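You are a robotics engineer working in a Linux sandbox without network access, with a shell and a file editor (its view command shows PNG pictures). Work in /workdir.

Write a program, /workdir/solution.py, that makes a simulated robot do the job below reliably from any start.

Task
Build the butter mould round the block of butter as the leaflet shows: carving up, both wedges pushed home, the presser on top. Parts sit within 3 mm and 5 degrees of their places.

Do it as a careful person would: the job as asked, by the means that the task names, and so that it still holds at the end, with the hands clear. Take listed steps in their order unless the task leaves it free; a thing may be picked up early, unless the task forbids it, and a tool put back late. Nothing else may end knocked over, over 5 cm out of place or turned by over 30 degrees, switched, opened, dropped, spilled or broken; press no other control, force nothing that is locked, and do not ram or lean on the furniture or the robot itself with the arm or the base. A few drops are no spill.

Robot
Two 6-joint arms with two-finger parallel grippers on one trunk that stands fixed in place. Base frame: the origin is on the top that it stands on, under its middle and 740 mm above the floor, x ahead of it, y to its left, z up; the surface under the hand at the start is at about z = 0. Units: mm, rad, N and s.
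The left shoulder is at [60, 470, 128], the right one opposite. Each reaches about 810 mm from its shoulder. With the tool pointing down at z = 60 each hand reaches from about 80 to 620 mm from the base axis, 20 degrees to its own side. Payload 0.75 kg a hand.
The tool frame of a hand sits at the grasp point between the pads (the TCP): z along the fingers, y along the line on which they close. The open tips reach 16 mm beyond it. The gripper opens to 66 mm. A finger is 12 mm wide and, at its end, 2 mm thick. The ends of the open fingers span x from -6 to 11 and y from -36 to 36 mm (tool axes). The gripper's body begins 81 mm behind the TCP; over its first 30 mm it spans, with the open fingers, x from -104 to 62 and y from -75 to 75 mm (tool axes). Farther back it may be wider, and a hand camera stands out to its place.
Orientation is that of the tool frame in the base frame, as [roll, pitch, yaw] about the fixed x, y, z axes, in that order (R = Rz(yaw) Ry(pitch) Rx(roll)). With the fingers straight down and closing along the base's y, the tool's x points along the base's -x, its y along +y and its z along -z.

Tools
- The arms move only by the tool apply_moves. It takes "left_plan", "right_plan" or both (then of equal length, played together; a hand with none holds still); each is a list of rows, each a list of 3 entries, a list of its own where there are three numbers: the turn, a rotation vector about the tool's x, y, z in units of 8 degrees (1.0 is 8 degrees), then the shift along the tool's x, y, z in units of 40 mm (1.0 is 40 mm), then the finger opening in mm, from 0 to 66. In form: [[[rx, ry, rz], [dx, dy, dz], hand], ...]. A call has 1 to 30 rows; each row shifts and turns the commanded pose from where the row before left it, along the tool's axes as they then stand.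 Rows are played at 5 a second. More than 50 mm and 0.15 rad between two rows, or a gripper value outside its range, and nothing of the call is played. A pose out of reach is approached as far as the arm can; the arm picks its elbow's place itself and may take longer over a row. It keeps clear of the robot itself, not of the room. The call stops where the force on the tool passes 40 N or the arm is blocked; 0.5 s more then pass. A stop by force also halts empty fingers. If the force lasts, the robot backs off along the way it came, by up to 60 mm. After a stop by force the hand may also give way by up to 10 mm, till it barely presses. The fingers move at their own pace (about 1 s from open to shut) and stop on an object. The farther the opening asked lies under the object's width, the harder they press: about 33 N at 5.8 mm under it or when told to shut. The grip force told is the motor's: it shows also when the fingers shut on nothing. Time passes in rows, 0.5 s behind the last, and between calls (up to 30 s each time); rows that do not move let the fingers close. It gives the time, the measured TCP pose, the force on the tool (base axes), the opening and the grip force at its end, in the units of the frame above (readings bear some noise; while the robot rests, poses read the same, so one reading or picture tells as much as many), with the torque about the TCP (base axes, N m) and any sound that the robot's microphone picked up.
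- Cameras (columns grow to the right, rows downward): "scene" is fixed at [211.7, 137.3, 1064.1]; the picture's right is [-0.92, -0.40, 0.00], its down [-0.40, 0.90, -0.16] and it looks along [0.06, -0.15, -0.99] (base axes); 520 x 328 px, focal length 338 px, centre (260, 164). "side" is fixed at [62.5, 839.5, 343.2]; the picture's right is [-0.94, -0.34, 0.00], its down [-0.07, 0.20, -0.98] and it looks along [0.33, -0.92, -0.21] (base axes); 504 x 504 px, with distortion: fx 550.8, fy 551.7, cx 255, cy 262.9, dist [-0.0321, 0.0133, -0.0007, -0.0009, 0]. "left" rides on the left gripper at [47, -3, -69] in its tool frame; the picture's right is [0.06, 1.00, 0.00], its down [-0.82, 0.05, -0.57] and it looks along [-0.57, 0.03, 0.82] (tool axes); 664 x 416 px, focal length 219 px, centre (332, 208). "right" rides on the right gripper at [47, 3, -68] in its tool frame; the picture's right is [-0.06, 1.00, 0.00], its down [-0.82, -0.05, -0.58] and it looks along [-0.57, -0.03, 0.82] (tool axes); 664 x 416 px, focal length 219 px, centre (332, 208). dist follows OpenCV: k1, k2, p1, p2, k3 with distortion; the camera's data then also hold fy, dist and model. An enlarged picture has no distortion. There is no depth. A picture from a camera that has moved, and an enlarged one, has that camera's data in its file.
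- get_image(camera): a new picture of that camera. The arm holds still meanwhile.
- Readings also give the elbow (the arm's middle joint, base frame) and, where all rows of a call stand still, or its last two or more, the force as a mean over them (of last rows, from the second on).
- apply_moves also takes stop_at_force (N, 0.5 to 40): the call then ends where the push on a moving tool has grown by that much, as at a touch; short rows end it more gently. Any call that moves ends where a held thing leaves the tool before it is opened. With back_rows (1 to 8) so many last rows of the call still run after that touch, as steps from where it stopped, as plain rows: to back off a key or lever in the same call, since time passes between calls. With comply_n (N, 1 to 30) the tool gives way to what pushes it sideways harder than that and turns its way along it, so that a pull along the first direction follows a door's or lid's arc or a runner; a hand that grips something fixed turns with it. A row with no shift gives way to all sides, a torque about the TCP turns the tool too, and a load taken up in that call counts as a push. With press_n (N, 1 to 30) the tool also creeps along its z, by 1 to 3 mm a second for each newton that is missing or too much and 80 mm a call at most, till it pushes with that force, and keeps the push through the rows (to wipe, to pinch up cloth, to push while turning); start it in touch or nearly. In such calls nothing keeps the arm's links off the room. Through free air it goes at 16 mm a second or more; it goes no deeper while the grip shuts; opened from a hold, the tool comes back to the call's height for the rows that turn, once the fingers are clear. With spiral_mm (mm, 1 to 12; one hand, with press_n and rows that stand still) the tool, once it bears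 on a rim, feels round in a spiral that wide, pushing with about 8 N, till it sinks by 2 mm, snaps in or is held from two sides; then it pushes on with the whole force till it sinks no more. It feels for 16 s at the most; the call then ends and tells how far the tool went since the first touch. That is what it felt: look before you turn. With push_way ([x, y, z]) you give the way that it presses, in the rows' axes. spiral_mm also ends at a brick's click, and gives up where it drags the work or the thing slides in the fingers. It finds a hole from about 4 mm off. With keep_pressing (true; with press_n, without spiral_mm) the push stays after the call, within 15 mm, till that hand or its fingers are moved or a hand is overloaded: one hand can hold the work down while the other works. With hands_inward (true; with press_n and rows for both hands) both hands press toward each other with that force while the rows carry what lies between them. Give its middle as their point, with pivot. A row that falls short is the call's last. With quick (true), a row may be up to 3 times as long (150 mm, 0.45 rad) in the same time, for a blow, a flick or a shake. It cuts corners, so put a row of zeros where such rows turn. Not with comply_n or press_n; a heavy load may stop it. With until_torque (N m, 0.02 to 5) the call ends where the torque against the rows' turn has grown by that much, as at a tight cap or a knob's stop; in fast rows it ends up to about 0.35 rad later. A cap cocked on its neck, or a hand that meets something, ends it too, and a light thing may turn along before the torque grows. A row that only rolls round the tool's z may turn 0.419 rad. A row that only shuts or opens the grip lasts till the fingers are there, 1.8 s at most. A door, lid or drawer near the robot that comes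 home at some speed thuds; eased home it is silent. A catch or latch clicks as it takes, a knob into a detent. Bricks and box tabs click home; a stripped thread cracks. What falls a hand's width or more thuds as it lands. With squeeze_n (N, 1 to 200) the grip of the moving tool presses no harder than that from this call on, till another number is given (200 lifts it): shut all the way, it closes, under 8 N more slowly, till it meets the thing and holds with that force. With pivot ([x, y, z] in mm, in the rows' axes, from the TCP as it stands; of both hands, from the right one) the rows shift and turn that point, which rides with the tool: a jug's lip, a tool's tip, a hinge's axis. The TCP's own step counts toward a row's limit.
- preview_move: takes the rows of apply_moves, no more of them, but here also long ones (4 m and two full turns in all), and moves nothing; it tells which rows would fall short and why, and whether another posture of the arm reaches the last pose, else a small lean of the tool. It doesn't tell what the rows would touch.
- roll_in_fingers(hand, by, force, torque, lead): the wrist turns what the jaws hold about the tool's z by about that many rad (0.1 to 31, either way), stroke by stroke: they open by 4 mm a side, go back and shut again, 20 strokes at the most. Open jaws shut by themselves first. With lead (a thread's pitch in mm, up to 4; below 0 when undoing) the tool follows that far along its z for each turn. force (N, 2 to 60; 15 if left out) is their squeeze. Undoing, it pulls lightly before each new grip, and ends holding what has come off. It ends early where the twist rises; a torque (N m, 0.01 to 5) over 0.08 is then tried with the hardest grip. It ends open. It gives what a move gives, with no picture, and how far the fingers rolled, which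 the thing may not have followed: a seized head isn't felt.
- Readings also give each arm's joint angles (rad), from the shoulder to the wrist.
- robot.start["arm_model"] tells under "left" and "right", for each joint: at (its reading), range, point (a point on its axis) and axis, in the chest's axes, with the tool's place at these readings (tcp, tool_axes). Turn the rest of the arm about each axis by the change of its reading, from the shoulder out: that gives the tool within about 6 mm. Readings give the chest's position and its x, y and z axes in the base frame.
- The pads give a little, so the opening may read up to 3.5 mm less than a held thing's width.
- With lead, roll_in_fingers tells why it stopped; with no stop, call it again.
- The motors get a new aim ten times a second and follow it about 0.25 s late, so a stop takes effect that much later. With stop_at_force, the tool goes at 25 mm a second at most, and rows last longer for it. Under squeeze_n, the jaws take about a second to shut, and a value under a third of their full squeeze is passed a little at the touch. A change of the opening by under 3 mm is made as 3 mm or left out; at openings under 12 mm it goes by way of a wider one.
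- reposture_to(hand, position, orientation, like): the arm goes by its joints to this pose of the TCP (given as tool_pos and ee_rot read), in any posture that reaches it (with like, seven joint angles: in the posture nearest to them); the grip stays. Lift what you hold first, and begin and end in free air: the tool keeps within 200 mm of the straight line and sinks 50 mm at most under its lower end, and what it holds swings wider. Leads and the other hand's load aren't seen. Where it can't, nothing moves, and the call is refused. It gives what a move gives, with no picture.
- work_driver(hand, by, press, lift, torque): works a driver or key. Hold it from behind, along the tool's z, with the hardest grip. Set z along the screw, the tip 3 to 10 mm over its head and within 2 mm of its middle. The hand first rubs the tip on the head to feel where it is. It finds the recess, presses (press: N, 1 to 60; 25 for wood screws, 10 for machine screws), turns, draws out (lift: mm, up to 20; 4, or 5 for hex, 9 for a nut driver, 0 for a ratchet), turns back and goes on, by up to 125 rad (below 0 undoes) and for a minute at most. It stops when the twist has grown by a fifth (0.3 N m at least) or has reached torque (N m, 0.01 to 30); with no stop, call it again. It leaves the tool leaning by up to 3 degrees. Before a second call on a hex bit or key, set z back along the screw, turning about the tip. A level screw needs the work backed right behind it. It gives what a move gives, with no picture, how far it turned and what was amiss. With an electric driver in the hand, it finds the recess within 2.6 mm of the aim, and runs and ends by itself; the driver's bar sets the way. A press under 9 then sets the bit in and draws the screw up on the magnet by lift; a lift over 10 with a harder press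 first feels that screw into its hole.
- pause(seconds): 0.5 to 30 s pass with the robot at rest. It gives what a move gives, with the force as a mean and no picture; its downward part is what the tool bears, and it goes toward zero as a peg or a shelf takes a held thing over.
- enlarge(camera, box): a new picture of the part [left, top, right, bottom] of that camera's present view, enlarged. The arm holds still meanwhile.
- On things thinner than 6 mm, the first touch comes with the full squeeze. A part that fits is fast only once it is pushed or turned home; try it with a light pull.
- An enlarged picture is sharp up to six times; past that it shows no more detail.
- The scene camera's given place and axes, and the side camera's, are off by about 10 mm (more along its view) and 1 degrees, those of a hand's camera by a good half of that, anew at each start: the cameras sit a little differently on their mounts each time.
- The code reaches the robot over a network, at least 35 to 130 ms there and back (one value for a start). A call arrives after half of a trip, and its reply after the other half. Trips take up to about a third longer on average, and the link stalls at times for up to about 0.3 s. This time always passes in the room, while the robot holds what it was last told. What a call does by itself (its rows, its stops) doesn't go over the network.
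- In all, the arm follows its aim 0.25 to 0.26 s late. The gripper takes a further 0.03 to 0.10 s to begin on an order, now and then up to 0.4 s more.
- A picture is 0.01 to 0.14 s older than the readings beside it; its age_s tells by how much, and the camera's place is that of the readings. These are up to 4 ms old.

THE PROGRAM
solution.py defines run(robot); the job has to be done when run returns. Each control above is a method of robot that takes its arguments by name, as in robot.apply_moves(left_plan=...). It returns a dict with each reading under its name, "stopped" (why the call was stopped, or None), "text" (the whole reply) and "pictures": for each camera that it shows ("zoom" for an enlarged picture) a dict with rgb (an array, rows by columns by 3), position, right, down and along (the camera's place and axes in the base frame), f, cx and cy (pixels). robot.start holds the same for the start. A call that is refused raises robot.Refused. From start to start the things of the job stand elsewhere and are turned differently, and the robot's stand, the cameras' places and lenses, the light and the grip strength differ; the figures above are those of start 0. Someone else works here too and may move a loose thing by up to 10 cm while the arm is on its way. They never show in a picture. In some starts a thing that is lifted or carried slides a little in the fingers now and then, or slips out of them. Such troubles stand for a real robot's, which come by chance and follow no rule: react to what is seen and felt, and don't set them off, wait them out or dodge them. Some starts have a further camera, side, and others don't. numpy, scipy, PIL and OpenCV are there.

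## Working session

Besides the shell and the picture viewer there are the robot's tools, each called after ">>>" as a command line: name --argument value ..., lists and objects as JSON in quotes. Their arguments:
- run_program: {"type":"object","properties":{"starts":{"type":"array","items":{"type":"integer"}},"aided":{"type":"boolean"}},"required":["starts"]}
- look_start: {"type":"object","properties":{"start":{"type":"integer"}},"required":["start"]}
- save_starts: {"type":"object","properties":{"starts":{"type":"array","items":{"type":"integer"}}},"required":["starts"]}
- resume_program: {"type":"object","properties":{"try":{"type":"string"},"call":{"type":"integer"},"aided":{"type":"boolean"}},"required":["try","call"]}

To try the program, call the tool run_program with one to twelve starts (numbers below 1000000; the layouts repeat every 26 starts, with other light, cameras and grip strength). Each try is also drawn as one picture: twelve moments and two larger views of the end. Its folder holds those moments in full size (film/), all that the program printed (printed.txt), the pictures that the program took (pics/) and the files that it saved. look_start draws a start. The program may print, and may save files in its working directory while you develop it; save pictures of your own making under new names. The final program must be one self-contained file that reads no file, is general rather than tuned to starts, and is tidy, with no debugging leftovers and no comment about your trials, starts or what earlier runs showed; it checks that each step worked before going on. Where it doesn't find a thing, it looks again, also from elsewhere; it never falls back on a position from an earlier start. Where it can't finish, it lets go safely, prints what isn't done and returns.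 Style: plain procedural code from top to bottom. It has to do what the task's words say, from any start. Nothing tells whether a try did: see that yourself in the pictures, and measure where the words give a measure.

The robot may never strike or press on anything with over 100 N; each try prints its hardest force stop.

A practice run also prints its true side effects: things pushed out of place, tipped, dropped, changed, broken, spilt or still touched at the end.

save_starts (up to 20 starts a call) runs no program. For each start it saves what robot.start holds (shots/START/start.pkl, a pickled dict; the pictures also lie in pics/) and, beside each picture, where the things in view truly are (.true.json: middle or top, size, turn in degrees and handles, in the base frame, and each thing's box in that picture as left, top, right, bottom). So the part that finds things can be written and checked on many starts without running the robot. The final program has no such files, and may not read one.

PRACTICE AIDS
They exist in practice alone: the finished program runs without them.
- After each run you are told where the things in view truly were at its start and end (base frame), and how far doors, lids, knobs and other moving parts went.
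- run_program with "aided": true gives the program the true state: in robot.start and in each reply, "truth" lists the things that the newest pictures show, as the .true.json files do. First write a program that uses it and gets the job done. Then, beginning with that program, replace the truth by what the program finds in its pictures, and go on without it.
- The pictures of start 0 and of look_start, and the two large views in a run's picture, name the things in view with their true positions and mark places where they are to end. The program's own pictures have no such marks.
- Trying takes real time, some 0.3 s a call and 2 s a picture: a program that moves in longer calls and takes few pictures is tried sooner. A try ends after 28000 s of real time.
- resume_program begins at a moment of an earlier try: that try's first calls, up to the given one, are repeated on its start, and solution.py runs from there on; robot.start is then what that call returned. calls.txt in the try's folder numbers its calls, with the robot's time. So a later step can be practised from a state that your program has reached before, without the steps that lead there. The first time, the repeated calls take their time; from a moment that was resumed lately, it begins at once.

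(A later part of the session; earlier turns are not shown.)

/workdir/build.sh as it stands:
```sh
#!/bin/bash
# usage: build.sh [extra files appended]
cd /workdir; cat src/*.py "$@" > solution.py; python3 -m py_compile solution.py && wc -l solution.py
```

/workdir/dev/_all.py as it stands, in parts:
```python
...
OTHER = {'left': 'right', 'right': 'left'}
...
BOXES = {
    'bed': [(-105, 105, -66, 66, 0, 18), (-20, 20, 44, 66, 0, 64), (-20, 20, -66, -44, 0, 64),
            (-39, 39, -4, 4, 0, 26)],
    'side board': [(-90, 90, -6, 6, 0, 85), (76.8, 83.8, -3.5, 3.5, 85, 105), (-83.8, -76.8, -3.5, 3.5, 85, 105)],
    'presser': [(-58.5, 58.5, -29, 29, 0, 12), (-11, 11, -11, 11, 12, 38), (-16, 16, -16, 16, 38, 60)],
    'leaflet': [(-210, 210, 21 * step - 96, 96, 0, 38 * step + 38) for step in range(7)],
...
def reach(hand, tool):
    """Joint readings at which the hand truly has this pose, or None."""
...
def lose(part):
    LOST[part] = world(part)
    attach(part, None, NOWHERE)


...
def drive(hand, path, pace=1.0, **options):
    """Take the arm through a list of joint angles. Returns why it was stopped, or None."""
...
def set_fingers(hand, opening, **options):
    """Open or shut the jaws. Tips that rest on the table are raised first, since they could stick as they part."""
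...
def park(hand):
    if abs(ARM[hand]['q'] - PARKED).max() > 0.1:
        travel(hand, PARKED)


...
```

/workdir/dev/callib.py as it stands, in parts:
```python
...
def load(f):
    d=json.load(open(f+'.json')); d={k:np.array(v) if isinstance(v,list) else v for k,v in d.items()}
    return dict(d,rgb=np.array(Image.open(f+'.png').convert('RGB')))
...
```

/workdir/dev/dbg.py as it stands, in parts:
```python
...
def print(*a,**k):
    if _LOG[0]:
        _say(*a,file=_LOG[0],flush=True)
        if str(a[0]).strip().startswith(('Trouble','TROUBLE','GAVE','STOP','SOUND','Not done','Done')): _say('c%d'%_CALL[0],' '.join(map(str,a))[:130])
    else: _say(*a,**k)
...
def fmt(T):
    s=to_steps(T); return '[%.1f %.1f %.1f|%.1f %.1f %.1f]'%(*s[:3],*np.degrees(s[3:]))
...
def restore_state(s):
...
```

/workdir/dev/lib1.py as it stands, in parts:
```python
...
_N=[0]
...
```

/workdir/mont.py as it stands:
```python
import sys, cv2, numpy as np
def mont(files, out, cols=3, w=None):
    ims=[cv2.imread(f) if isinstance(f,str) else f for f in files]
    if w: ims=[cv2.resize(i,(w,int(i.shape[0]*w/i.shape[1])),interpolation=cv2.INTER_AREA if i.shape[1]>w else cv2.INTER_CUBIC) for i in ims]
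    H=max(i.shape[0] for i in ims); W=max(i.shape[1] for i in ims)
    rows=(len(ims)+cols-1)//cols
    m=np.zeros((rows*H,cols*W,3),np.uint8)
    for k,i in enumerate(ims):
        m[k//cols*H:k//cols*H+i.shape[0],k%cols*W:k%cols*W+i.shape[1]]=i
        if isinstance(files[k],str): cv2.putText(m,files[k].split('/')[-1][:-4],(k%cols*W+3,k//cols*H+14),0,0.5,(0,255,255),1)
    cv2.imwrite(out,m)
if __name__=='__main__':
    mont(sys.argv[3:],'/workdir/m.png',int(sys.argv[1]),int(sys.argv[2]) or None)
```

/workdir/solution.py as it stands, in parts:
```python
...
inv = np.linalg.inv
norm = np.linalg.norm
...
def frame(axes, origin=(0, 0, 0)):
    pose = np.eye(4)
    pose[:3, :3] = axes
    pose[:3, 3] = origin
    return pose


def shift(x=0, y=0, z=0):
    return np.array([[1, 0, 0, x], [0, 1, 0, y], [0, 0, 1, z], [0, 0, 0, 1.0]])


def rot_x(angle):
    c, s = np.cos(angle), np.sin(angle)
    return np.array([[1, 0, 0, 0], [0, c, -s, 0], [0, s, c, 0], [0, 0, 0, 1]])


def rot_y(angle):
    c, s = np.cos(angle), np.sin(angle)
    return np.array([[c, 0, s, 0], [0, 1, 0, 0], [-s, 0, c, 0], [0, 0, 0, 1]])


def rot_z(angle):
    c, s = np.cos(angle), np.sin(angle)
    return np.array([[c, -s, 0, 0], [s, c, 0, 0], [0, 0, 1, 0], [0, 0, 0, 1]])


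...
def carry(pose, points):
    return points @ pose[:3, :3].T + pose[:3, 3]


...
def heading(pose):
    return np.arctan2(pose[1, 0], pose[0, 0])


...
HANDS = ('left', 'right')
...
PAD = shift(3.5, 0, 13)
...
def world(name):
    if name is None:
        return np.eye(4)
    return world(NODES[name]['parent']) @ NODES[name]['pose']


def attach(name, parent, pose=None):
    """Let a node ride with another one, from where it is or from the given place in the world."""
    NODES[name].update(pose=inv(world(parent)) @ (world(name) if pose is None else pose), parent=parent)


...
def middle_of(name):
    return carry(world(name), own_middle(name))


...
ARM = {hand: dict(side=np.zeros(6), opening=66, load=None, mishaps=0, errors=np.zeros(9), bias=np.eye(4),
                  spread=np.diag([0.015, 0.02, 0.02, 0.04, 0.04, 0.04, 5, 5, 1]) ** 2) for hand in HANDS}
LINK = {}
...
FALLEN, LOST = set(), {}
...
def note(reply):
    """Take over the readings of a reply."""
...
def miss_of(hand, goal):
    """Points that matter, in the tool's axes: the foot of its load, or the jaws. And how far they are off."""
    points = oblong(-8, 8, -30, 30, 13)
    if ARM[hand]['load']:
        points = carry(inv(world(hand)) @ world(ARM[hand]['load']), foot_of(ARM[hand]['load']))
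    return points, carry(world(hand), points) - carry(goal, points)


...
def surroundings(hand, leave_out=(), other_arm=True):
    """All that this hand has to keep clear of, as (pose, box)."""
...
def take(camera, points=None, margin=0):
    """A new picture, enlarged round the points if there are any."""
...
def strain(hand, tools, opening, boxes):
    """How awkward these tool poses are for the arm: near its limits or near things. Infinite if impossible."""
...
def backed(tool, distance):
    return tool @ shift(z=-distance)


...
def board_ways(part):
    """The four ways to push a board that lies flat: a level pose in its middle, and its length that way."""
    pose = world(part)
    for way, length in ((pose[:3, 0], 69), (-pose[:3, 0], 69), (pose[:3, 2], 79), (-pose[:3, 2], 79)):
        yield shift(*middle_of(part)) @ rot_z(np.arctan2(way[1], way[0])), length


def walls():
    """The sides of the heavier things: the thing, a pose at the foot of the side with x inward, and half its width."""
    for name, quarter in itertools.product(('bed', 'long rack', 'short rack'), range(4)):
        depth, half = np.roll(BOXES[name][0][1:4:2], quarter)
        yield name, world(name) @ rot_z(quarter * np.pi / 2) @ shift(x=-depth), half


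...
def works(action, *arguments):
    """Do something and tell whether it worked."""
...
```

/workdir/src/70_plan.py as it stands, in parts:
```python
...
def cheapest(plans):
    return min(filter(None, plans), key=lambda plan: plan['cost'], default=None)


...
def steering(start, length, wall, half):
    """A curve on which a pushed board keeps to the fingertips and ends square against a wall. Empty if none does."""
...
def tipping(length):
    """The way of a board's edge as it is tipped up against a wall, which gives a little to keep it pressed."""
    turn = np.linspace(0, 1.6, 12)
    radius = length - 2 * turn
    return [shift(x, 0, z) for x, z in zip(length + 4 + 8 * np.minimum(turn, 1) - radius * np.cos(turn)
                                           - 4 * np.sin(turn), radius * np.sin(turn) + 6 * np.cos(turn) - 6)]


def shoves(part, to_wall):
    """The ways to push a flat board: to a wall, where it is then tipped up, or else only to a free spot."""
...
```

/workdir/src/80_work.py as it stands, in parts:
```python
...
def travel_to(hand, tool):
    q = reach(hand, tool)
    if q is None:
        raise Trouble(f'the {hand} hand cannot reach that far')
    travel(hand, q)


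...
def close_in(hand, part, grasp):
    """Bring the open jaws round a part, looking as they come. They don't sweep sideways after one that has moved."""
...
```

```bash
cd /workdir; cat dev/dbg.py dev/res.py; sed -n 1,60p src/20_shapes.py; grep -n "PAD\b" src/10_base.py src/20_shapes.py | head; tail -5 runs/066_start316/calls.txt
```

```text
# ---- development only
import pickle as _pickle, time as _time
np.set_printoptions(precision=1, suppress=True, linewidth=200)
_TRAIL=[]; _TRUTH=[None]; _N=[0]; VERB=[1]; _CALL=[0]; _REC=[]; _PICS=[]; _LAST=[None]; _LASTP=[None]; DK=[1]
import builtins as _b
_say=_b.print; _LOG=[None]
def print(*a,**k):
    if _LOG[0]:
        _say(*a,file=_LOG[0],flush=True)
        if str(a[0]).strip().startswith(('Trouble','TROUBLE','GAVE','STOP','SOUND','Not done','Done')): _say('c%d'%_CALL[0],' '.join(map(str,a))[:130])
    else: _say(*a,**k)
def dump(sights, tag, k=1.5):
    ims=[]
    for view,names in sights:
        m=view.get('marks') or edge_marks(view,names)
        im=cv2.resize(np.clip(view['rgb'][...,::-1]*1.2,0,255).astype(np.uint8),None,fx=k,fy=k,interpolation=cv2.INTER_CUBIC)
        if len(m['node']):
            for i,p in enumerate(project(view,marks_in_world(m))[0]):
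                good='good' not in m or m['good'][i]
                cv2.circle(im,(int((p[0]*k-0.5)*16),int((p[1]*k-0.5)*16)),18,(0,255,0) if good else (0,0,255),-1,cv2.LINE_AA,4)
        ims.append(im)
    H=max(i.shape[0] for i in ims)
    cv2.imwrite(f'd{_N[0]:03d}{tag}.jpg',np.hstack([np.pad(i,((0,H-i.shape[0]),(0,0),(0,0))) for i in ims]))
def fmt(T):
    s=to_steps(T); return '[%.1f %.1f %.1f|%.1f %.1f %.1f]'%(*s[:3],*np.degrees(s[3:]))
TRUE={'butter mould bed':'bed','carved wheat plate':'plate','block of cold butter':'butter','grooved side board':'side board','end board':'end board','wedge':'wedge','tie bar':'tie bar','presser':'presser','wedge block':'wedge rack','short drying block':'short rack','long drying block':'long rack'}
def from_truth(truth):
    cnt={}
    for t in truth:
        k=TRUE.get(t['name'])
        if not k: continue
        cnt[k]=cnt.get(k,0)+1
        name=k+' %d'%cnt[k] if k in('side board','end board','wedge','tie bar') else k
        put(name,None,shift(t['centre'][0],t['centre'][1],t['foot_top_z'][0])@rot_z(np.radians(t['yaw']+90*(k in('end board','tie bar')))))
def rack_truth():
    for n in list(NODES):
        r={'side board':'long rack','end board':'short rack','wedge':'wedge rack'}.get(kind(n))
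        if r and r in NODES: attach(n,r); NODES[n]['home']=NODES[n]['pose']
def snapshot():
    return dict(WHOLE={h:dict(v,rgb=v['rgb'].shape,marks=None) for h,v in WHOLE.items()},nodes={n:{k:v for k,v in d.items() if k!='solids'} for n,d in NODES.items()},ARM={h:dict(ARM[h]) for h in HANDS},SEATED=dict(SEATED),LOST=dict(LOST),FALLEN=set(FALLEN),call=_CALL[0])
def restore_state(s):
    WHOLE.update({h:dict(v,rgb=np.zeros(v['rgb'],np.float32)) for h,v in s.get('WHOLE',{}).items()})
    LOST.clear(); FALLEN.clear(); FALLEN.update(s.get('FALLEN',())); NODES.clear(); SEATED.clear(); SEATED.update(s['SEATED'])
    for h in HANDS: ARM[h].update(errors=np.zeros(9),spread=np.diag([0.015, 0.02, 0.02, 0.04, 0.04, 0.04, 5, 5, 1]) ** 2); ARM[h].update(s['ARM'][h])
    for h in HANDS:
        if 'width' in ARM[h] and 'grasp' not in ARM[h]: ARM[h]['grasp']=dict(width=ARM[h]['width'],rough=False)
    for n,d in s['nodes'].items():
        put(n,None,None,GRIPPER if n in HANDS else FINGER if n.endswith('finger 1') else mirrored(FINGER,1,-1)[len(FINGER):] if n.endswith('finger 2') else None); NODES[n].update(d)
    if isinstance(s.get('LOST'),dict): LOST.update(s['LOST'])
    else:
        for p in s.get('LOST',[]): o=s['ORIGIN'][p]; NODES[p]['origin']=world(o['parent'])@o['pose']; lose(p)
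class _Robot:
    def __init__(s,r): s.r=r; s.start=r.start; s.Refused=r.Refused
    def __getattr__(s,n):
        def call(**k):
            rep=getattr(s.r,n)(**k); _CALL[0]+=1
            if n in('enlarge','get_image'):
                p=rep['pictures']['zoom' if n=='enlarge' else k['camera']]; _PICS.append({a:b for a,b in p.items() if a!='rgb'})
            for key in rep:
                if 'sound' in key or 'hear' in key: print('  SOUND',_CALL[0],rep[key])
            if n=='apply_moves':
                _TRAIL.append((_CALL[0],rep['t'],{h:(rep[h+'_tool_pos'],rep[h+'_finger_gap']) for h in HANDS}))
                for key in rep:
                    if 'out of reach' in key: print('  SHORT',_CALL[0],key[:5],str(rep[key])[-110:])
            if 'truth' in rep and n in('enlarge','get_image'): _TRUTH[0]=(_CALL[0],rep['truth'])
            if rep.get('stopped'): print('  STOP',_CALL[0],rep['stopped'],'|',rep['text'][:200].replace('\n',' '))
            return rep
        return call
_fit=fit; _FITS=[]
def fit(sights,free,*a,**k):
    r=_fit(sights,free,*a,**k)
    if len(free)==1 and 'camera' not in str(free) and list(free)[0] not in HANDS: return r
    _FITS.append((r,[v['share'] for v,_ in sights])); _LAST[0]=sights; _LASTP[0]={n:d['pose'] for n,d in NODES.items()}; return r
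_look=look
def true_pose_of(snap,h): return snap['nodes'][h]['pose']
def look(hands,name,doubt,also=None):
    snap=snapshot(); n=len(_PICS); _FITS.clear(); r=_look(hands,name,doubt,also)
    if VERB[0]:
        _REC.append(dict(n=_N[0],state=snap,args=(hands,name,doubt,also),pics=_PICS[n:],after=snapshot()))
        print('  look%03d c%d'%(_N[0],_CALL[0]),'' if r else 'FAILED',' / '.join('%.2f v'%f[name]+','.join('%.2f'%x for x in v) for f,v in _FITS),*[h[0]+fmt(inv(true_pose_of(snap,h))@world(h)) for h in hands if doubt>5],*['g'+fmt(inv(PAD)@NODES[h+' grip']['pose']) for h in HANDS if ARM[h]['load'] and doubt>5],'go',*_log); _log.clear()
        now={n:d['pose'] for n,d in NODES.items()}; set_poses(_LASTP[0]); dump(_LAST[0],'',DK[0]); set_poses(now); _N[0]+=1
    return r
_misfit=misfit
def misfit(part,seat):
    r=_misfit(part,seat); print('      misfit %.1f %.1f'%r,fmt(inv(seat)@inv(world('bed'))@world(part))); return r
_push_to=push_to; _log=[]
def push_to(hand,goal,*a,**k):
    r=_push_to(hand,goal,*a,**k); m=miss_of(hand,goal)[1]; _log.append('%.1f%+.0f'%(norm(m[:,:2],axis=1).max(),m[:,2].mean())); return r
_wiggle=wiggle
def wiggle(hand,*a):
    print('    WIGGLE',ARM[hand]['force'],'at',len(_log)); _wiggle(hand,*a)
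_towards=butter_towards
def butter_towards(seat):
    r=_towards(seat)
    if r>1.3: print('      towards %.1f'%r)
    return r
_find_route=find_route
def find_route(hand,goal):
    t=_time.time(); r=_find_route(hand,goal)
    if r is None or _time.time()-t>3:
        print('  ROUTE',hand,r and len(r),'%.1fs'%(_time.time()-t)); _pickle.dump((snapshot(),hand,goal),open('route%03d.pkl'%_CALL[0],'wb'))
    return r
_plan_carry=plan_carry
def gfmt(g):
    T=g['pose']@PAD; return 'at%s z%s x%s'%(T[:3,3].round(),T[:3,2].round(2),T[:3,0].round(1))
def plan_carry(parts,seats):
    if VERB[0]: _pickle.dump(snapshot(),open('state%03d.pkl'%_CALL[0],'wb'))
    t=_time.time(); p=_plan_carry(parts,seats)
    if not p:
        if parts: print('PLAN c%d'%_CALL[0],'none for',parts,'%.0fs'%(_time.time()-t))
        return p
    print('PLAN c%d'%_CALL[0],p['part'],p['hand'],'%.1f'%p['cost'],gfmt(p['grasp']),*(('FROM',gfmt(p['giving']),fmt(p['meeting'])) if 'giving' in p else ()),'%.0fs'%(_time.time()-t)); return p
_search=search
def search(view,wanted):
    r=_search(view,wanted)
    if wanted and VERB[0]: print('SEARCH',view['camera'],len(wanted),'missing',r,*[(n,fmt(world(n))) for n in wanted if len(wanted)<5 and n not in r])
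    return r
_recover=recover
def recover(sort):
    _pickle.dump(snapshot(),open('state%03d.pkl'%_CALL[0],'wb'))
    for p in LOST: print('LOSTAT',p,fmt(LOST[p]),'from',fmt(NODES[p]['origin']))
    _recover(sort)
_locate=locate
def locate(part,views):
    snap=snapshot(); t=_time.time(); r=_locate(part,views); truth=None
    T=world(part); c=corners_of([part]); 
    if _LOG[0]:
        truth=[t for t in LINK['robot'].get_image(camera='scene').get('truth',[]) if TRUE.get(t['name'])==kind(part)] or [t for t in (_TRUTH[0] or (0,[]))[1] if TRUE.get(t['name'])==kind(part)]
        _pickle.dump((snap,part,[dict(v,rgb=v['rgb'].astype(np.uint8),marks=None) for v in views],truth),open('locate%03d.pkl'%_CALL[0],'wb'))
    print('LOCATE c%d'%_CALL[0],part,'%.2f'%r,len(views),carry(T,np.array([0,0,max(b[5] for b in BOXES[kind(part)])/2])),'yaw %.0f tilt %.0f z %.0f..%.0f'%(np.degrees(heading(T)),np.degrees(np.arccos(T[2,2])),c[:,2].min(),c[:,2].max()),'%.0fs'%(_time.time()-t),*['TRUTH %s %s %s %s'%(t['centre'],t['yaw'],t['tilt'],t['foot_top_z']) for t in truth or []])
    return r
_run=run
def run(robot):
    t=_time.time(); _LOG[0]=open('log.txt','w')
    try: _run(_Robot(robot))
    except Trouble as e: print('GAVE UP',e)
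    finally:
        _pickle.dump(_REC,open('looks.pkl','wb')); _say('real %.0f s, cpu %.0f s'%(_time.time()-t,_time.process_time()),'seated',len(SEATED),'looks',_N[0])
_fit_mount=fit_mount
def fit_mount(hand,view):
    r=_fit_mount(hand,view); print('MOUNT',hand,'%.2f'%r[0],r[1][:3,3]-NODES[hand+' camera']['home'][:3,3]); return r
def _run(robot):
    LINK['robot']=robot
    restore_state(_pickle.load(open(RESUME,'rb'))); note(robot.start); _N[0]=500
    _CALL[0]=int(RESUME[-7:-4]) if RESUME[-8]=='e' else int(RESUME[-8:-4])
    build(not FORCE)
    for hand in HANDS:
        if ARM[hand]['load']: works(put_down,hand)
        works(park,hand)
    print('Done',steps_left())
FORCE=False


# ---------------------------------------------------------------- models of the things

COLOUR = {'table': (110, 128, 148), 'oak': (145, 112, 84), 'beech': (190, 164, 130), 'walnut': (88, 63, 52),
          'pin': (130, 100, 72), 'butter': (240, 223, 164), 'paper': (198, 184, 168), 'white': (214, 208, 203),
          'black': (45, 45, 45), 'hole': (33, 22, 18)}


def oblong(x0, x1, y0, y1, z):
    return np.array([[x0, y0, z], [x1, y0, z], [x1, y1, z], [x0, y1, z]], float)


def loft(low, high, stuff):
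    """The convex solid between two outlines: its faces, edges and enclosing ball."""
    corners = np.r_[low, high]
    middle = corners.mean(0)
    low_next, high_next = np.roll(low, -1, 0), np.roll(high, -1, 0)
    lids = [np.cross(ring[1] - ring[0], ring[2] - ring[1]) for ring in (low, high)]
    normals = np.r_[np.cross(high_next - low, high - low_next), lids]
    on_face = np.r_[low, low[:1], high[:1]]
    normals *= (np.sign(np.sum(normals * (on_face - middle), 1)) / norm(normals, axis=1))[:, None]
    edges = np.stack([np.r_[low, high, low], np.r_[low_next, high_next, high]], 1)
    return dict(normals=normals, offsets=np.sum(normals * on_face, 1), edges=edges, middle=middle,
                radius=norm(corners - middle, axis=1).max(), stuff=stuff)


def block(x0, x1, y0, y1, z0, z1, stuff):
    return loft(oblong(x0, x1, y0, y1, z0), oblong(x0, x1, y0, y1, z1), stuff)


def bevelled_foot(x, y):
    return loft(oblong(2.3 - x, x - 2.3, 2.3 - y, y - 2.3, 0), oblong(-x, x, -y, y, 4.5), 'beech')


def turned(x, outline, stuff, sides=12):
    """A round piece standing at x, from a list of (radius, height)."""
    angle = np.arange(sides) * 2 * np.pi / sides
    rings = [np.c_[x + r * np.cos(angle), r * np.sin(angle), np.full(sides, z)] for r, z in outline]
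    return [loft(low, high, stuff) for low, high in zip(rings, rings[1:])]


def rounded(x, y, height, radius, stuff):
    """A block with all its edges rounded off."""
    arc = np.radians([15, 45, 75])
    out, up = np.array([np.cos(arc), np.sin(arc)]) / np.cos(arc[0])
    rings = []
    for wide, z in zip(np.r_[out[::-1], out], np.r_[radius * (1 - up[::-1]), height - radius * (1 - up)]):
        ring = np.c_[x + radius * (wide * out - 1), y + radius * (wide * up - 1), np.full(3, z)]
        ring = np.r_[ring, ring[::-1] * (-1, 1, 1)]
        rings.append(np.r_[ring, ring * (-1, -1, 1)])
    return [loft(low, high, stuff) for low, high in zip(rings, rings[1:])]


def butter(width):
    """The butter, which is narrower while it is gripped."""
    return rounded(56, width / 2, 44, 4.2, 'butter')


def rack(x, y, height, slot):
src/20_shapes.py:115:PAD = shift(3.5, 0, 13)
350 491.0 s enlarge
351 491.2 s enlarge
352 497.3 s apply_moves
353 501.5 s apply_moves
354 505.2 s get_image
```

```bash
cd /workdir; cat > dev/flat2.py <<'EOF'
def _run(robot):
    global PUSHING
    LINK['robot']=robot
    restore_state(_pickle.load(open('/workdir/runs/066_start316/locate354.pkl','rb'))[0]); note(robot.start); _N[0]=500
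    _CALL[0]=354
    part='end board 1'; LOST.clear(); FALLEN.add(part)
    up=np.array([-0.99,-0.11,0]); up/=norm(up); n=np.array([0,0,1.]); R=np.c_[np.cross(n,up),n,up]
    attach(part,None,frame(R,np.array([228.3,-256.2,5.2])-39.5*up))
    PUSHING=36
    best=None
    for start,length in board_ways(part):
        for name,wall,half in walls():
            rel=inv(wall)@start
            gap=-rel[0,3]-length/2
            if abs(heading(rel))<0.25 and -5<gap<12 and abs(rel[1,3])<half:
                print('WALL',name,'gap %.1f y %.1f turn %.2f half'%(gap,rel[1,3],heading(rel)),half,length)
                foot=wall@shift(-length,rel[1,3],4.5)
                turn=np.linspace(0,1.6,17)
                path=[foot@shift(x=-gap-12),foot@shift(x=-gap),foot@shift(x=3)]
                path+=[foot@shift(length+4+12*min(t,1)-(length-2*t)*np.cos(t)-4*np.sin(t),0,(length-2*t)*np.sin(t)+5*np.cos(t)-5) for t in turn[1:]]
                for hand,lean,flip in itertools.product(HANDS,(0.5,0.7),(1,-1)):
                    tips=rot_y(-lean)@shift(x=PUSHING/2)@rot_x(np.pi)@rot_z(flip*np.pi/2)@shift(z=-3)@inv(PAD)
                    tools=[p@tips for p in path]
                    cost=strain(hand,[backed(tools[0],55),*tools,backed(tools[-1],55)],PUSHING,surroundings(hand,[part],False))
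                    print(hand,lean,flip,cost)
                    if best is None or cost<best['cost']: best=dict(hand=hand,tools=tools,cost=cost)
    if robot is None: return
    stand_up(part,best)
    works(recover,'end board')
    print('Done: board at',middle_of(part),'normal',world(part)[:3,1].round(2).tolist(),'up',world(part)[:3,2].round(2).tolist())
_push0=push_to
def push_to(hand,goal,*a,**k):
    r=_push0(hand,goal,*a,**k)
    if ARM[hand]['opening']==PUSHING and not ARM[hand]['load']:
        tips=carry(world(hand),np.array([[3.5,PUSHING/2,16],[3.5,-PUSHING/2,16]]))
        print('    tip c%d'%_CALL[0],tips[tips[:,2].argmin()],'miss',miss_of(hand,goal)[1].mean(0),'F',ARM[hand]['force'])
        if SNAP: cv2.imwrite('s%03d.jpg'%_CALL[0],take(hand)['rgb'][...,::-1])
    return r
SNAP=True
EOF
./build.sh dev/dbg.py dev/flat2.py; cat > /tmp/c3.py <<'EOF'
import sys; sys.path.insert(0,'/workdir')
exec(open('/workdir/solution.py').read())
class R: start={}
def stand_up(p,b): print('best',b['hand'],b['cost']); raise SystemExit
_run(R())
EOF
python3 /tmp/c3.py
```

```text
2438 solution.py
WALL short rack gap 0.2 y -9.7 turn 0.01 half 47.5 79
left 0.5 1 inf
left 0.5 -1 inf
left 0.7 1 inf
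left 0.7 -1 inf
right 0.5 1 0.0
right 0.5 -1 inf
right 0.7 1 0.2426988918560521
right 0.7 -1 inf
best right 0.0
```

>>> resume_program --try "066_start316" --call 354

```text
start 316: the program ran to its end; ended at 634 s after 104 calls; force stops 0; side effects: none; picture: runs/067_start316/film.png
truly, at the start (base frame, mm): butter mould bed middle [220.0, -32.0, 32.0], turned -172.0 degrees; carved wheat plate middle [224.0, 122.0, 8.0], turned 175.0 degrees; block of cold butter middle [252.0, 345.0, 28.0], turned -174.0 degrees; grooved side board middle [389.0, 290.0, 61.0], turned -101.0 degrees; grooved side board middle [440.0, 280.0, 61.0], turned -101.0 degrees; end board middle [284.0, -243.0, 48.0], turned 3.0 degrees; end board middle [336.0, -240.0, 48.0], turned 3.0 degrees; wedge middle [443.0, -267.0, 57.0], turned -62.0 degrees; tie bar middle [348.0, -400.0, 8.0], turned 172.0 degrees; wedge middle [472.0, -322.0, 57.0], turned -62.0 degrees; tie bar middle [226.0, -372.0, 8.0], turned 57.0 degrees; presser middle [446.0, -91.0, 30.0], turned 40.0 degrees; short drying block middle [310.0, -241.0, 12.0], turned -87.0 degrees; wedge block middle [458.0, -295.0, 18.0], turned -62.0 degrees; long drying block middle [415.0, 285.0, 12.0], turned -101.0 degrees; butter slab middle [283.0, 326.0, 3.0], turned -84.0 degrees
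truly, at the end (base frame, mm): butter mould bed middle [220.0, -32.0, 32.0], turned -172.0 degrees; carved wheat plate middle [224.0, 122.0, 8.0], turned 175.0 degrees; block of cold butter middle [252.0, 345.0, 28.0], turned -174.0 degrees; grooved side board middle [389.0, 290.0, 61.0], turned -101.0 degrees; grooved side board middle [440.0, 280.0, 61.0], turned -101.0 degrees; end board middle [236.0, -259.0, 5.0], turned 6.0 degrees; end board middle [344.0, -237.0, 48.0], turned 6.0 degrees; wedge middle [443.0, -267.0, 57.0], turned -62.0 degrees; tie bar middle [348.0, -400.0, 8.0], turned 172.0 degrees; wedge middle [472.0, -322.0, 57.0], turned -62.0 degrees; tie bar middle [226.0, -372.0, 8.0], turned 57.0 degrees; presser middle [446.0, -91.0, 30.0], turned 40.0 degrees; butter slab middle [283.0, 326.0, 3.0], turned -84.0 degrees; long drying block middle [415.0, 285.0, 12.0], turned -101.0 degrees; short drying block middle [319.0, -240.0, 12.0], turned -84.0 degrees; wedge block middle [458.0, -295.0, 18.0], turned -62.0 degrees
[ WARN:0@181.811] global loadsave.cpp:1063 imwrite_ Unsupported depth image for selected encoder is fallbacked to CV_8U.
c458 Done: board at [ 234.3 -256.3    5.2] normal [0.0, -0.0, 1.0] up [-0.99, -0.11, 0.0]
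real 90 s, cpu 17 s seated 0 looks 503
```

```bash
cd /workdir; R=runs/067_start316; cat $R/log.txt | head -50; ls $R/s*.jpg | tr '\n' ' '; F=($R/s*.jpg); python3 mont.py 3 560 ${F[@]:2:9}
```

```text
WALL short rack gap 0.2 y -9.7 turn 0.01 half 47.5 79
left 0.5 1 inf
left 0.5 -1 inf
left 0.7 1 inf
left 0.7 -1 inf
right 0.5 1 0.0
right 0.5 -1 inf
right 0.7 1 0.2426988918560521
right 0.7 -1 inf
  look500 c359  0.95 v0.95 r[-1.6 -0.5 -1.6|0.1 0.2 -0.3] go
    tip c360 [ 166.6 -263.6   24.3] miss [-0.  -0.9  0.2] F [-0.8  0.   1.5]
  look501 c362  0.94 v0.96 go 1.1+0
    tip c363 [ 173.8 -261.7   11.2] miss [0.1 0.2 0.4] F [-0.6  0.6  2.5]
  look502 c365  0.94 v0.97 go 0.3+0
    tip c366 [ 177.6 -261.4    4.2] miss [ 0.5  0.  -0.3] F [-0.5  0.8  2.3]
    tip c368 [ 189.  -261.3    4.1] miss [ 0.  -1.1 -0.4] F [-1.3 -1.8 -0.2]
    tip c370 [ 192.  -260.3    4.7] miss [-0.2 -0.5  0.2] F [-2.2 -1.7  0.8]
    tip c372 [ 195.3 -261.8   11.7] miss [ 0.7 -2.2 -0.7] F [ 0.   0.  -1.5]
    tip c374 [ 197.6 -260.4   19.2] miss [ 0.8 -1.1 -0.8] F [-1.3  0.4 -3.2]
    tip c376 [ 200.  -259.8   26.6] miss [ 0.3 -0.7 -0.8] F [-0.4  0.3 -2.8]
    tip c378 [ 203.2 -259.7   33.9] miss [-0.2 -1.  -0.7] F [-1.1  0.8 -2.9]
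    tip c380 [ 207.3 -258.8   39.9] miss [-0.5 -0.5 -1.4] F [-0.2  1.3 -2.1]
    tip c382 [ 212.5 -258.3   47. ] miss [-0.4 -0.6 -0.6] F [-1.   1.6 -3.1]
    tip c384 [ 218.  -257.5   52.5] miss [-0.6 -0.3 -0.8] F [-0.6  0.5 -2.3]
    tip c386 [ 224.6 -257.8   58.8] miss [-0.2 -1.3  0.3] F [-0.5  0.8 -1.9]
    tip c388 [ 231.3 -256.1   63.6] miss [-0.5 -0.2  0.5] F [-0.7  0.4 -2.9]
    tip c390 [ 238.6 -256.9   67. ] miss [-0.4 -1.7  0. ] F [-1.8 -2.  -0.5]
    tip c392 [ 245.3 -256.    69.9] miss [-0.3 -1.4 -0.3] F [-3.3 -1.2 -0.9]
    tip c394 [ 251.6 -254.4   71.4] miss [-0.8 -0.6 -1.4] F [-1.4 -0.9 -0.7]
    tip c396 [ 258.9 -253.3   74.1] miss [-0.7 -0.2 -0.4] F [-1.3 -1.8 -0.4]
    tip c398 [ 266.8 -253.    75.1] miss [-0.1 -0.6 -0.4] F [-1.7 -1.6  0.4]
    tip c400 [ 273.7 -252.1   75.2] miss [-0.8 -0.4 -0.5] F [-3.1 -3.  -0.9]
    tip c402 [ 281.7 -251.8   75.1] miss [-0.3 -0.9 -0. ] F [-1.9 -2.7 -0.5]
    tip c404 [ 255.5 -255.9  122.5] miss [ 0.2 -1.4 -0.8] F [ 0.4  0.4 -1.7]
LOSTAT end board 1 [267.6 -252.5 5.4|72.0 -65.0 -64.7] from [281.2 -240.7 8.0|-0.0 0.0 -86.9]
LOCATE c431 end board 1 0.90 3 [ 234.2 -256.2    5.5] yaw 96 tilt 90 z 0..11 5s
LOCATE c458 end board 1 0.92 4 [ 234.3 -256.3    5.2] yaw -84 tilt 90 z 0..10 5s
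Done: board at [ 234.3 -256.3    5.2] normal [0.0, -0.0, 1.0] up [-0.99, -0.11, 0.0]
runs/067_start316/s360.jpg runs/067_start316/s363.jpg runs/067_start316/s366.jpg runs/067_start316/s368.jpg runs/067_start316/s370.jpg runs/067_start316/s372.jpg runs/067_start316/s374.jpg runs/067_start316/s376.jpg runs/067_start316/s378.jpg runs/067_start316/s380.jpg runs/067_start316/s382.jpg runs/067_start316/s384.jpg runs/067_start316/s386.jpg runs/067_start316/s388.jpg runs/067_start316/s390.jpg runs/067_start316/s392.jpg runs/067_start316/s394.jpg runs/067_start316/s396.jpg runs/067_start316/s398.jpg runs/067_start316/s400.jpg runs/067_start316/s402.jpg runs/067_start316/s404.jpg 
```

View /workdir/m.png

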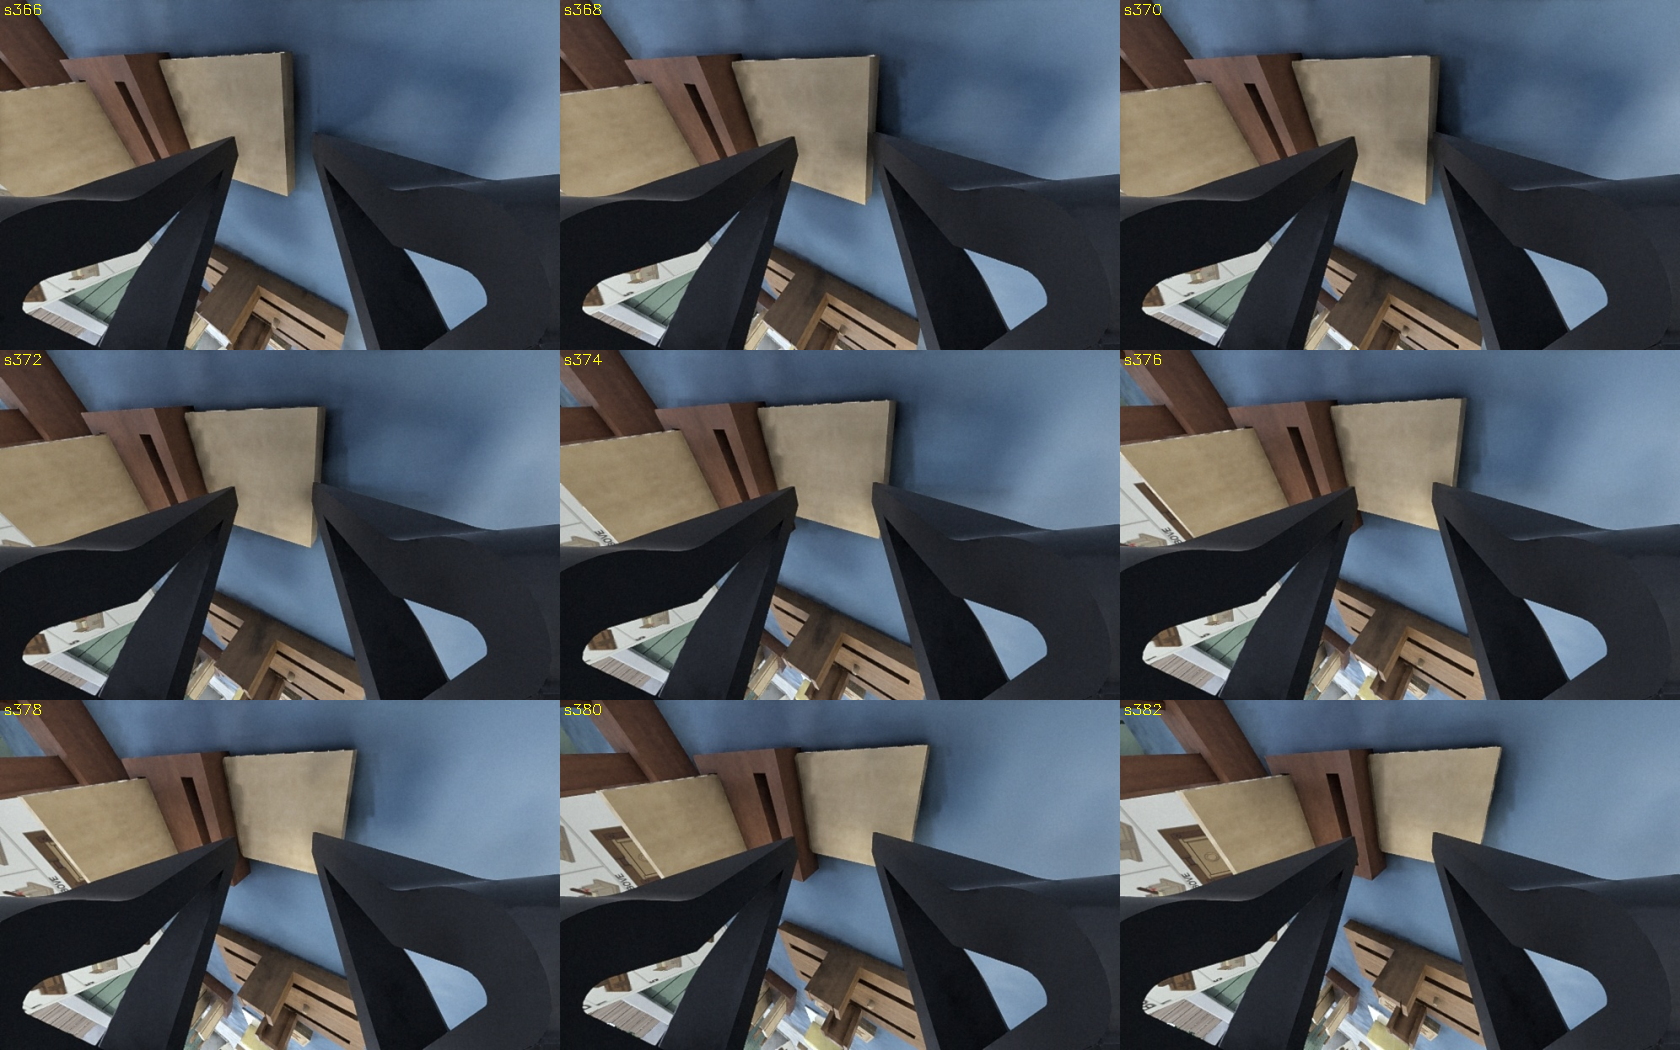

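```bash
cd /workdir; cat > dev/flat2.py <<'EOF'
def tip_plan(part,excess,height):
    best=None
    for start,length in board_ways(part):
        for name,wall,half in walls():
            rel=inv(wall)@start
            gap=-rel[0,3]-length/2
            if abs(heading(rel))<0.25 and -5<gap<22 and abs(rel[1,3])<half:
                print('WALL',name,'gap %.1f y %.1f turn %.2f half'%(gap,rel[1,3],heading(rel)),half,length)
                foot=wall@shift(-length,rel[1,3],height)
                turn=np.linspace(0,1.6,17)
                path=[foot@shift(x=-gap-12),foot@shift(x=-gap-4),foot@shift(x=3)]
                path+=[foot@shift(length+4+excess*min(t/1.3,1)**0.8-(length-2*t)*np.cos(t)-4*np.sin(t),0,(length-2*t)*np.sin(t)+5*np.cos(t)-5) for t in turn[1:]]
                for hand,lean,flip in itertools.product(HANDS,(0.5,0.7),(1,-1)):
                    tips=rot_y(-lean)@shift(x=PUSHING/2)@rot_x(np.pi)@rot_z(flip*np.pi/2)@shift(z=-3)@inv(PAD)
                    tools=[p@tips for p in path]
                    cost=strain(hand,[backed(tools[0],55),*tools[:8],backed(tools[-1],55)],PUSHING,surroundings(hand,[part],False))
                    if best is None or cost<best['cost']: best=dict(hand=hand,tools=tools,cost=cost)
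    print('best',best['hand'],best['cost'])
    return best
def stand_up(part, shove):
    hand, tools = shove['hand'], shove['tools']
    behind = inv(world(part)) @ tools[0]
    park(OTHER[hand])
    set_fingers(hand, PUSHING)
    travel_to(hand, backed(tools[0], 55))
    try:
        close_in(hand, part, dict(pose=behind))
        drive(hand,[reach(hand,t) for t in tools[1:UPTO]])
        cv2.imwrite('s%03d.jpg'%_CALL[0],take(hand)['rgb'][...,::-1])
    finally:
        push_to(hand, backed(world(hand), 55), 5)
        lose(part)
UPTO=99
def _run(robot):
    global PUSHING
    LINK['robot']=robot
    restore_state(_pickle.load(open('/workdir/runs/066_start316/locate354.pkl','rb'))[0]); note(robot.start); _N[0]=500
    _CALL[0]=354
    part='end board 1'; LOST.clear(); FALLEN.add(part)
    up=np.array([-0.99,-0.11,0]); up/=norm(up); n=np.array([0,0,1.]); R=np.c_[np.cross(n,up),n,up]
    attach(part,None,frame(R,np.array([228.3,-256.2,5.2])-39.5*up))
    PUSHING=36
    for excess,height in ((20,3.5),(35,3.5)):
        stand_up(part,tip_plan(part,excess,height))
        works(recover,'end board')
        print('Done: board at',middle_of(part),'normal',world(part)[:3,1].round(2).tolist(),'up',world(part)[:3,2].round(2).tolist(),'rack',fmt(world('short rack')))
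        if abs(world(part)[2,1])<0.9: break
EOF
./build.sh dev/dbg.py dev/flat2.py; python3 /tmp/c3.py
```

```text
2446 solution.py
WALL short rack gap 0.2 y -9.7 turn 0.01 half 47.5 79
best right 0.0
best right 0.0
```

>>> resume_program --try "066_start316" --call 354

```text
start 316: the program ran to its end; ended at 709 s after 130 calls; force stops 0; side effects: none; picture: runs/068_start316/film.png
truly, at the start (base frame, mm): butter mould bed middle [220.0, -32.0, 32.0], turned -172.0 degrees; carved wheat plate middle [224.0, 122.0, 8.0], turned 175.0 degrees; block of cold butter middle [252.0, 345.0, 28.0], turned -174.0 degrees; grooved side board middle [389.0, 290.0, 61.0], turned -101.0 degrees; grooved side board middle [440.0, 280.0, 61.0], turned -101.0 degrees; end board middle [284.0, -243.0, 48.0], turned 3.0 degrees; end board middle [336.0, -240.0, 48.0], turned 3.0 degrees; wedge middle [443.0, -267.0, 57.0], turned -62.0 degrees; tie bar middle [348.0, -400.0, 8.0], turned 172.0 degrees; wedge middle [472.0, -322.0, 57.0], turned -62.0 degrees; tie bar middle [226.0, -372.0, 8.0], turned 57.0 degrees; presser middle [446.0, -91.0, 30.0], turned 40.0 degrees; short drying block middle [310.0, -241.0, 12.0], turned -87.0 degrees; wedge block middle [458.0, -295.0, 18.0], turned -62.0 degrees; long drying block middle [415.0, 285.0, 12.0], turned -101.0 degrees; butter slab middle [283.0, 326.0, 3.0], turned -84.0 degrees
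truly, at the end (base frame, mm): butter mould bed middle [220.0, -32.0, 32.0], turned -172.0 degrees; carved wheat plate middle [224.0, 122.0, 8.0], turned 175.0 degrees; block of cold butter middle [252.0, 345.0, 28.0], turned -174.0 degrees; grooved side board middle [389.0, 290.0, 61.0], turned -101.0 degrees; grooved side board middle [440.0, 280.0, 61.0], turned -101.0 degrees; end board middle [248.0, -256.0, 5.0], turned 6.0 degrees; end board middle [356.0, -235.0, 48.0], turned 6.0 degrees; wedge middle [443.0, -267.0, 57.0], turned -62.0 degrees; tie bar middle [348.0, -400.0, 8.0], turned 172.0 degrees; wedge middle [472.0, -322.0, 57.0], turned -62.0 degrees; tie bar middle [226.0, -372.0, 8.0], turned 57.0 degrees; presser middle [446.0, -91.0, 30.0], turned 40.0 degrees; butter slab middle [283.0, 326.0, 3.0], turned -84.0 degrees; long drying block middle [415.0, 285.0, 12.0], turned -101.0 degrees; short drying block middle [330.0, -238.0, 12.0], turned -84.0 degrees; wedge block middle [458.0, -295.0, 18.0], turned -62.0 degrees
[ WARN:0@16.884] global loadsave.cpp:1063 imwrite_ Unsupported depth image for selected encoder is fallbacked to CV_8U.
c418 Done: board at [ 236.8 -254.9    5.2] normal [-0.0, -0.0, 1.0] up [-0.99, -0.11, -0.0] rack [319.0 -236.8 -0.0|0.0 -0.0 -83.8]
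c484 Done: board at [ 246.2 -253.7    5.2] normal [0.0, 0.0, -1.0] up [-0.99, -0.11, -0.0] rack [328.0 -235.4 -0.0|0.0 -0.0 -83.7]
real 160 s, cpu 34 s seated 0 looks 506
```

```bash
cd /workdir; cat > dev/flat3.py <<'EOF'
def walls():
    for name, quarter in itertools.product(('bed',), range(4)):
        depth, half = np.roll(BOXES[name][0][1:4:2], quarter)
        yield name, world(name) @ rot_z(quarter * np.pi / 2) @ shift(x=-depth), half
_runx=_run
def _run(robot):
    global PUSHING
    LINK['robot']=robot
    restore_state(_pickle.load(open('/workdir/runs/066_start316/locate354.pkl','rb'))[0]); note(robot.start); _N[0]=500
    _CALL[0]=354
    part='end board 1'; LOST.clear(); FALLEN.add(part)
    up=np.array([-0.99,-0.11,0]); up/=norm(up); n=np.array([0,0,1.]); R=np.c_[np.cross(n,up),n,up]
    attach(part,None,frame(R,np.array([228.3,-256.2,5.2])-39.5*up))
    print(BOXES['bed'],BOXES['short rack'],BOXES['long rack'])
    for k in range(3):
        if k==0:
            PUSHING=44; plan=cheapest(shoves(part,True)); print(plan and (plan['hand'],plan['cost'],len(plan['tools'])))
        else:
            PUSHING=36; plan=tip_plan(part,(0,10,20)[k],4)
        stand_up(part,plan)
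        works(recover,'end board')
        print('Done: board at',middle_of(part),'normal',world(part)[:3,1].round(2).tolist(),'up',world(part)[:3,2].round(2).tolist(),'bed',fmt(world('bed')))
        if abs(world(part)[2,1])<0.9: break
EOF
./build.sh dev/dbg.py dev/flat2.py dev/flat3.py; python3 /tmp/c3.py
```

```text
2469 solution.py
[(-105, 105, -66, 66, 0, 18), (-20, 20, 44, 66, 0, 64), (-20, 20, -66, -44, 0, 64), (-39, 39, -4, 4, 0, 26)] [(np.float64(-47.5), np.float64(47.5), np.float64(-44.0), np.float64(44.0), np.float64(0.0), np.float64(24.02))] [(np.float64(-103.5), np.float64(103.5), np.float64(-45.0), np.float64(45.0), np.float64(0.0), np.float64(24.02))]
NoneTraceback (most recent call last):
  File "/tmp/c3.py", line 5, in <module>
    _run(R())
    ~~~~^^^^^
  File "<string>", line 2466, in _run
  File "/tmp/c3.py", line 4, in stand_up
    def stand_up(p,b): print('best',b['hand'],b['cost']); raise SystemExit
                                    ~^^^^^^^^
TypeError: 'NoneType' object is not subscriptable
```

```bash
cd /workdir; python3 - <<'EOF'
s=open('dev/flat3.py').read()
s=s.replace("PUSHING=44; plan=cheapest(shoves(part,True)); print(plan and (plan['hand'],plan['cost'],len(plan['tools'])))","PUSHING=44; plan=push_plan(part)")
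s=s.replace("_runx=_run","""def push_plan(part):
    best=None
    for start,length in board_ways(part):
        for name,wall,half in walls():
            curve=steering(start,length,wall,half)
            if not curve: continue
            print('curve',fmt(inv(wall)@start),half,length)
            path = [pose @ shift(x=-length / 2, z=1) for pose in [start @ shift(x=-12), *curve]]
            n=len(path)
            path += [path[-1] @ step for step in tipping(length)]
            for hand, lean, flip in itertools.product(HANDS, (0.35, 0.55), (0, np.pi)):
                tips = rot_y(-lean) @ rot_x(np.pi) @ shift(x=-5, z=-3) @ rot_z(flip) @ inv(PAD)
                tools = [pose @ tips for pose in path]
                cost = strain(hand, [backed(tools[0], 55), *tools[:n+6]], PUSHING, surroundings(hand, [part], False))
                print(hand,lean,flip,cost,[round(strain(hand,[t],PUSHING,surroundings(hand, [part], False)),1) for t in tools])
                if best is None or cost<best['cost']: best=dict(hand=hand,tools=tools,cost=cost)
    return best
""")
open('dev/flat3.py','w').write(s)
EOF
./build.sh dev/dbg.py dev/flat2.py dev/flat3.py; python3 /tmp/c3.py | sed 's/np.float64//g' | cut -c1-220
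```

```text
2486 solution.py
[(-105, 105, -66, 66, 0, 18), (-20, 20, 44, 66, 0, 64), (-20, 20, -66, -44, 0, 64), (-39, 39, -4, 4, 0, 26)] [((-47.5), (47.5), (-44.0), (44.0), (0.0), (24.02))] [((-103.5), (103.5), (-45.0), (45.0), (0.0), (24.02))]
curve [-159.4 21.8 5.2|-0.0 -0.0 -1.8] 105 69
left 0.35 0 inf [inf, inf, inf, inf, inf, inf, inf, inf, inf, inf, inf, inf, inf, inf, inf, inf, inf, inf, inf, inf]
left 0.35 3.141592653589793 inf [inf, inf, inf, inf, inf, inf, inf, inf, inf, inf, inf, inf, inf, inf, inf, inf, inf, inf, inf, inf]
left 0.55 0 inf [inf, inf, inf, inf, inf, inf, inf, inf, inf, inf, inf, inf, inf, inf, inf, inf, inf, inf, inf, inf]
left 0.55 3.141592653589793 inf [inf, inf, inf, inf, inf, inf, inf, inf, inf, inf, inf, inf, inf, inf, inf, inf, inf, inf, inf, inf]
right 0.35 0 0.632695021728832 [(0.0), (0.1), (0.4), (0.6), (0.6), (0.6), (0.5), (0.1), (0.0), (0.0), (0.0), (0.0), (0.0), (0.0), (0.0), (0.0), (0.0), (0.0), (0.9), inf]
right 0.35 3.141592653589793 0.3904842225015808 [(0.0), (0.1), (0.4), (0.4), (0.4), (0.3), (0.3), (0.0), (0.0), (0.0), (0.0), (0.0), (0.0), (0.0), (0.0), (0.0), (0.0), (0.0), (0.9), inf]
right 0.55 0 inf [inf, (0.7), (0.5), (8.4), (8.4), (7.6), (5.3), (2.9), (1.3), (0.0), (0.0), (0.0), (0.0), (0.0), (0.0), (0.0), (0.0), (0.0), (0.9), inf]
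right 0.55 3.141592653589793 0.8557264724914163 [(0.2), (0.1), (0.4), (0.9), (0.8), (0.7), (0.7), (0.5), (0.1), (0.0), (0.0), (0.0), (0.0), (0.0), (0.0), (0.0), (0.0), (0.0), (0.9), inf]
best right 0.3904842225015808
```

>>> resume_program --try "066_start316" --call 354

```text
start 316: the program ran to its end; ended at 826 s after 195 calls; force stops 0; side effects: none; picture: runs/069_start316/film.png
truly, at the start (base frame, mm): butter mould bed middle [220.0, -32.0, 32.0], turned -172.0 degrees; carved wheat plate middle [224.0, 122.0, 8.0], turned 175.0 degrees; block of cold butter middle [252.0, 345.0, 28.0], turned -174.0 degrees; grooved side board middle [389.0, 290.0, 61.0], turned -101.0 degrees; grooved side board middle [440.0, 280.0, 61.0], turned -101.0 degrees; end board middle [284.0, -243.0, 48.0], turned 3.0 degrees; end board middle [336.0, -240.0, 48.0], turned 3.0 degrees; wedge middle [443.0, -267.0, 57.0], turned -62.0 degrees; tie bar middle [348.0, -400.0, 8.0], turned 172.0 degrees; wedge middle [472.0, -322.0, 57.0], turned -62.0 degrees; tie bar middle [226.0, -372.0, 8.0], turned 57.0 degrees; presser middle [446.0, -91.0, 30.0], turned 40.0 degrees; short drying block middle [310.0, -241.0, 12.0], turned -87.0 degrees; wedge block middle [458.0, -295.0, 18.0], turned -62.0 degrees; long drying block middle [415.0, 285.0, 12.0], turned -101.0 degrees; butter slab middle [283.0, 326.0, 3.0], turned -84.0 degrees
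truly, at the end (base frame, mm): butter mould bed middle [219.0, -10.0, 32.0], turned -173.0 degrees; carved wheat plate middle [224.0, 122.0, 8.0], turned 175.0 degrees; block of cold butter middle [252.0, 345.0, 28.0], turned -174.0 degrees; grooved side board middle [389.0, 290.0, 61.0], turned -101.0 degrees; grooved side board middle [440.0, 280.0, 61.0], turned -101.0 degrees; end board middle [214.0, -114.0, 5.0], turned -1.0 degrees; end board middle [339.0, -238.0, 48.0], turned 5.0 degrees; wedge middle [443.0, -267.0, 57.0], turned -62.0 degrees; tie bar middle [348.0, -400.0, 8.0], turned 172.0 degrees; wedge middle [472.0, -322.0, 57.0], turned -62.0 degrees; tie bar middle [226.0, -372.0, 8.0], turned 57.0 degrees; presser middle [446.0, -91.0, 30.0], turned 40.0 degrees; butter slab middle [283.0, 326.0, 3.0], turned -84.0 degrees; short drying block middle [313.0, -241.0, 12.0], turned -85.0 degrees; long drying block middle [415.0, 285.0, 12.0], turned -101.0 degrees; wedge block middle [458.0, -295.0, 18.0], turned -62.0 degrees
[ WARN:0@12.383] global loadsave.cpp:1063 imwrite_ Unsupported depth image for selected encoder is fallbacked to CV_8U.
c418 Done: board at [ 213.2 -126.7    5.2] normal [-0.0, -0.0, 1.0] up [-0.99, -0.14, -0.0] bed [217.1 -25.1 0.0|-0.0 0.0 -172.1]
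c484 Done: board at [ 212.5 -120.8    5.2] normal [-0.0, -0.0, 1.0] up [-0.99, -0.13, -0.0] bed [217.1 -18.1 0.0|-0.0 0.0 -172.5]
c549 Done: board at [ 211.4 -112.1    5.2] normal [-0.0, -0.0, 1.0] up [-0.99, -0.12, -0.0] bed [216.6 -8.3 0.0|-0.0 -0.0 -172.9]
real 236 s, cpu 53 s seated 0 looks 509
```

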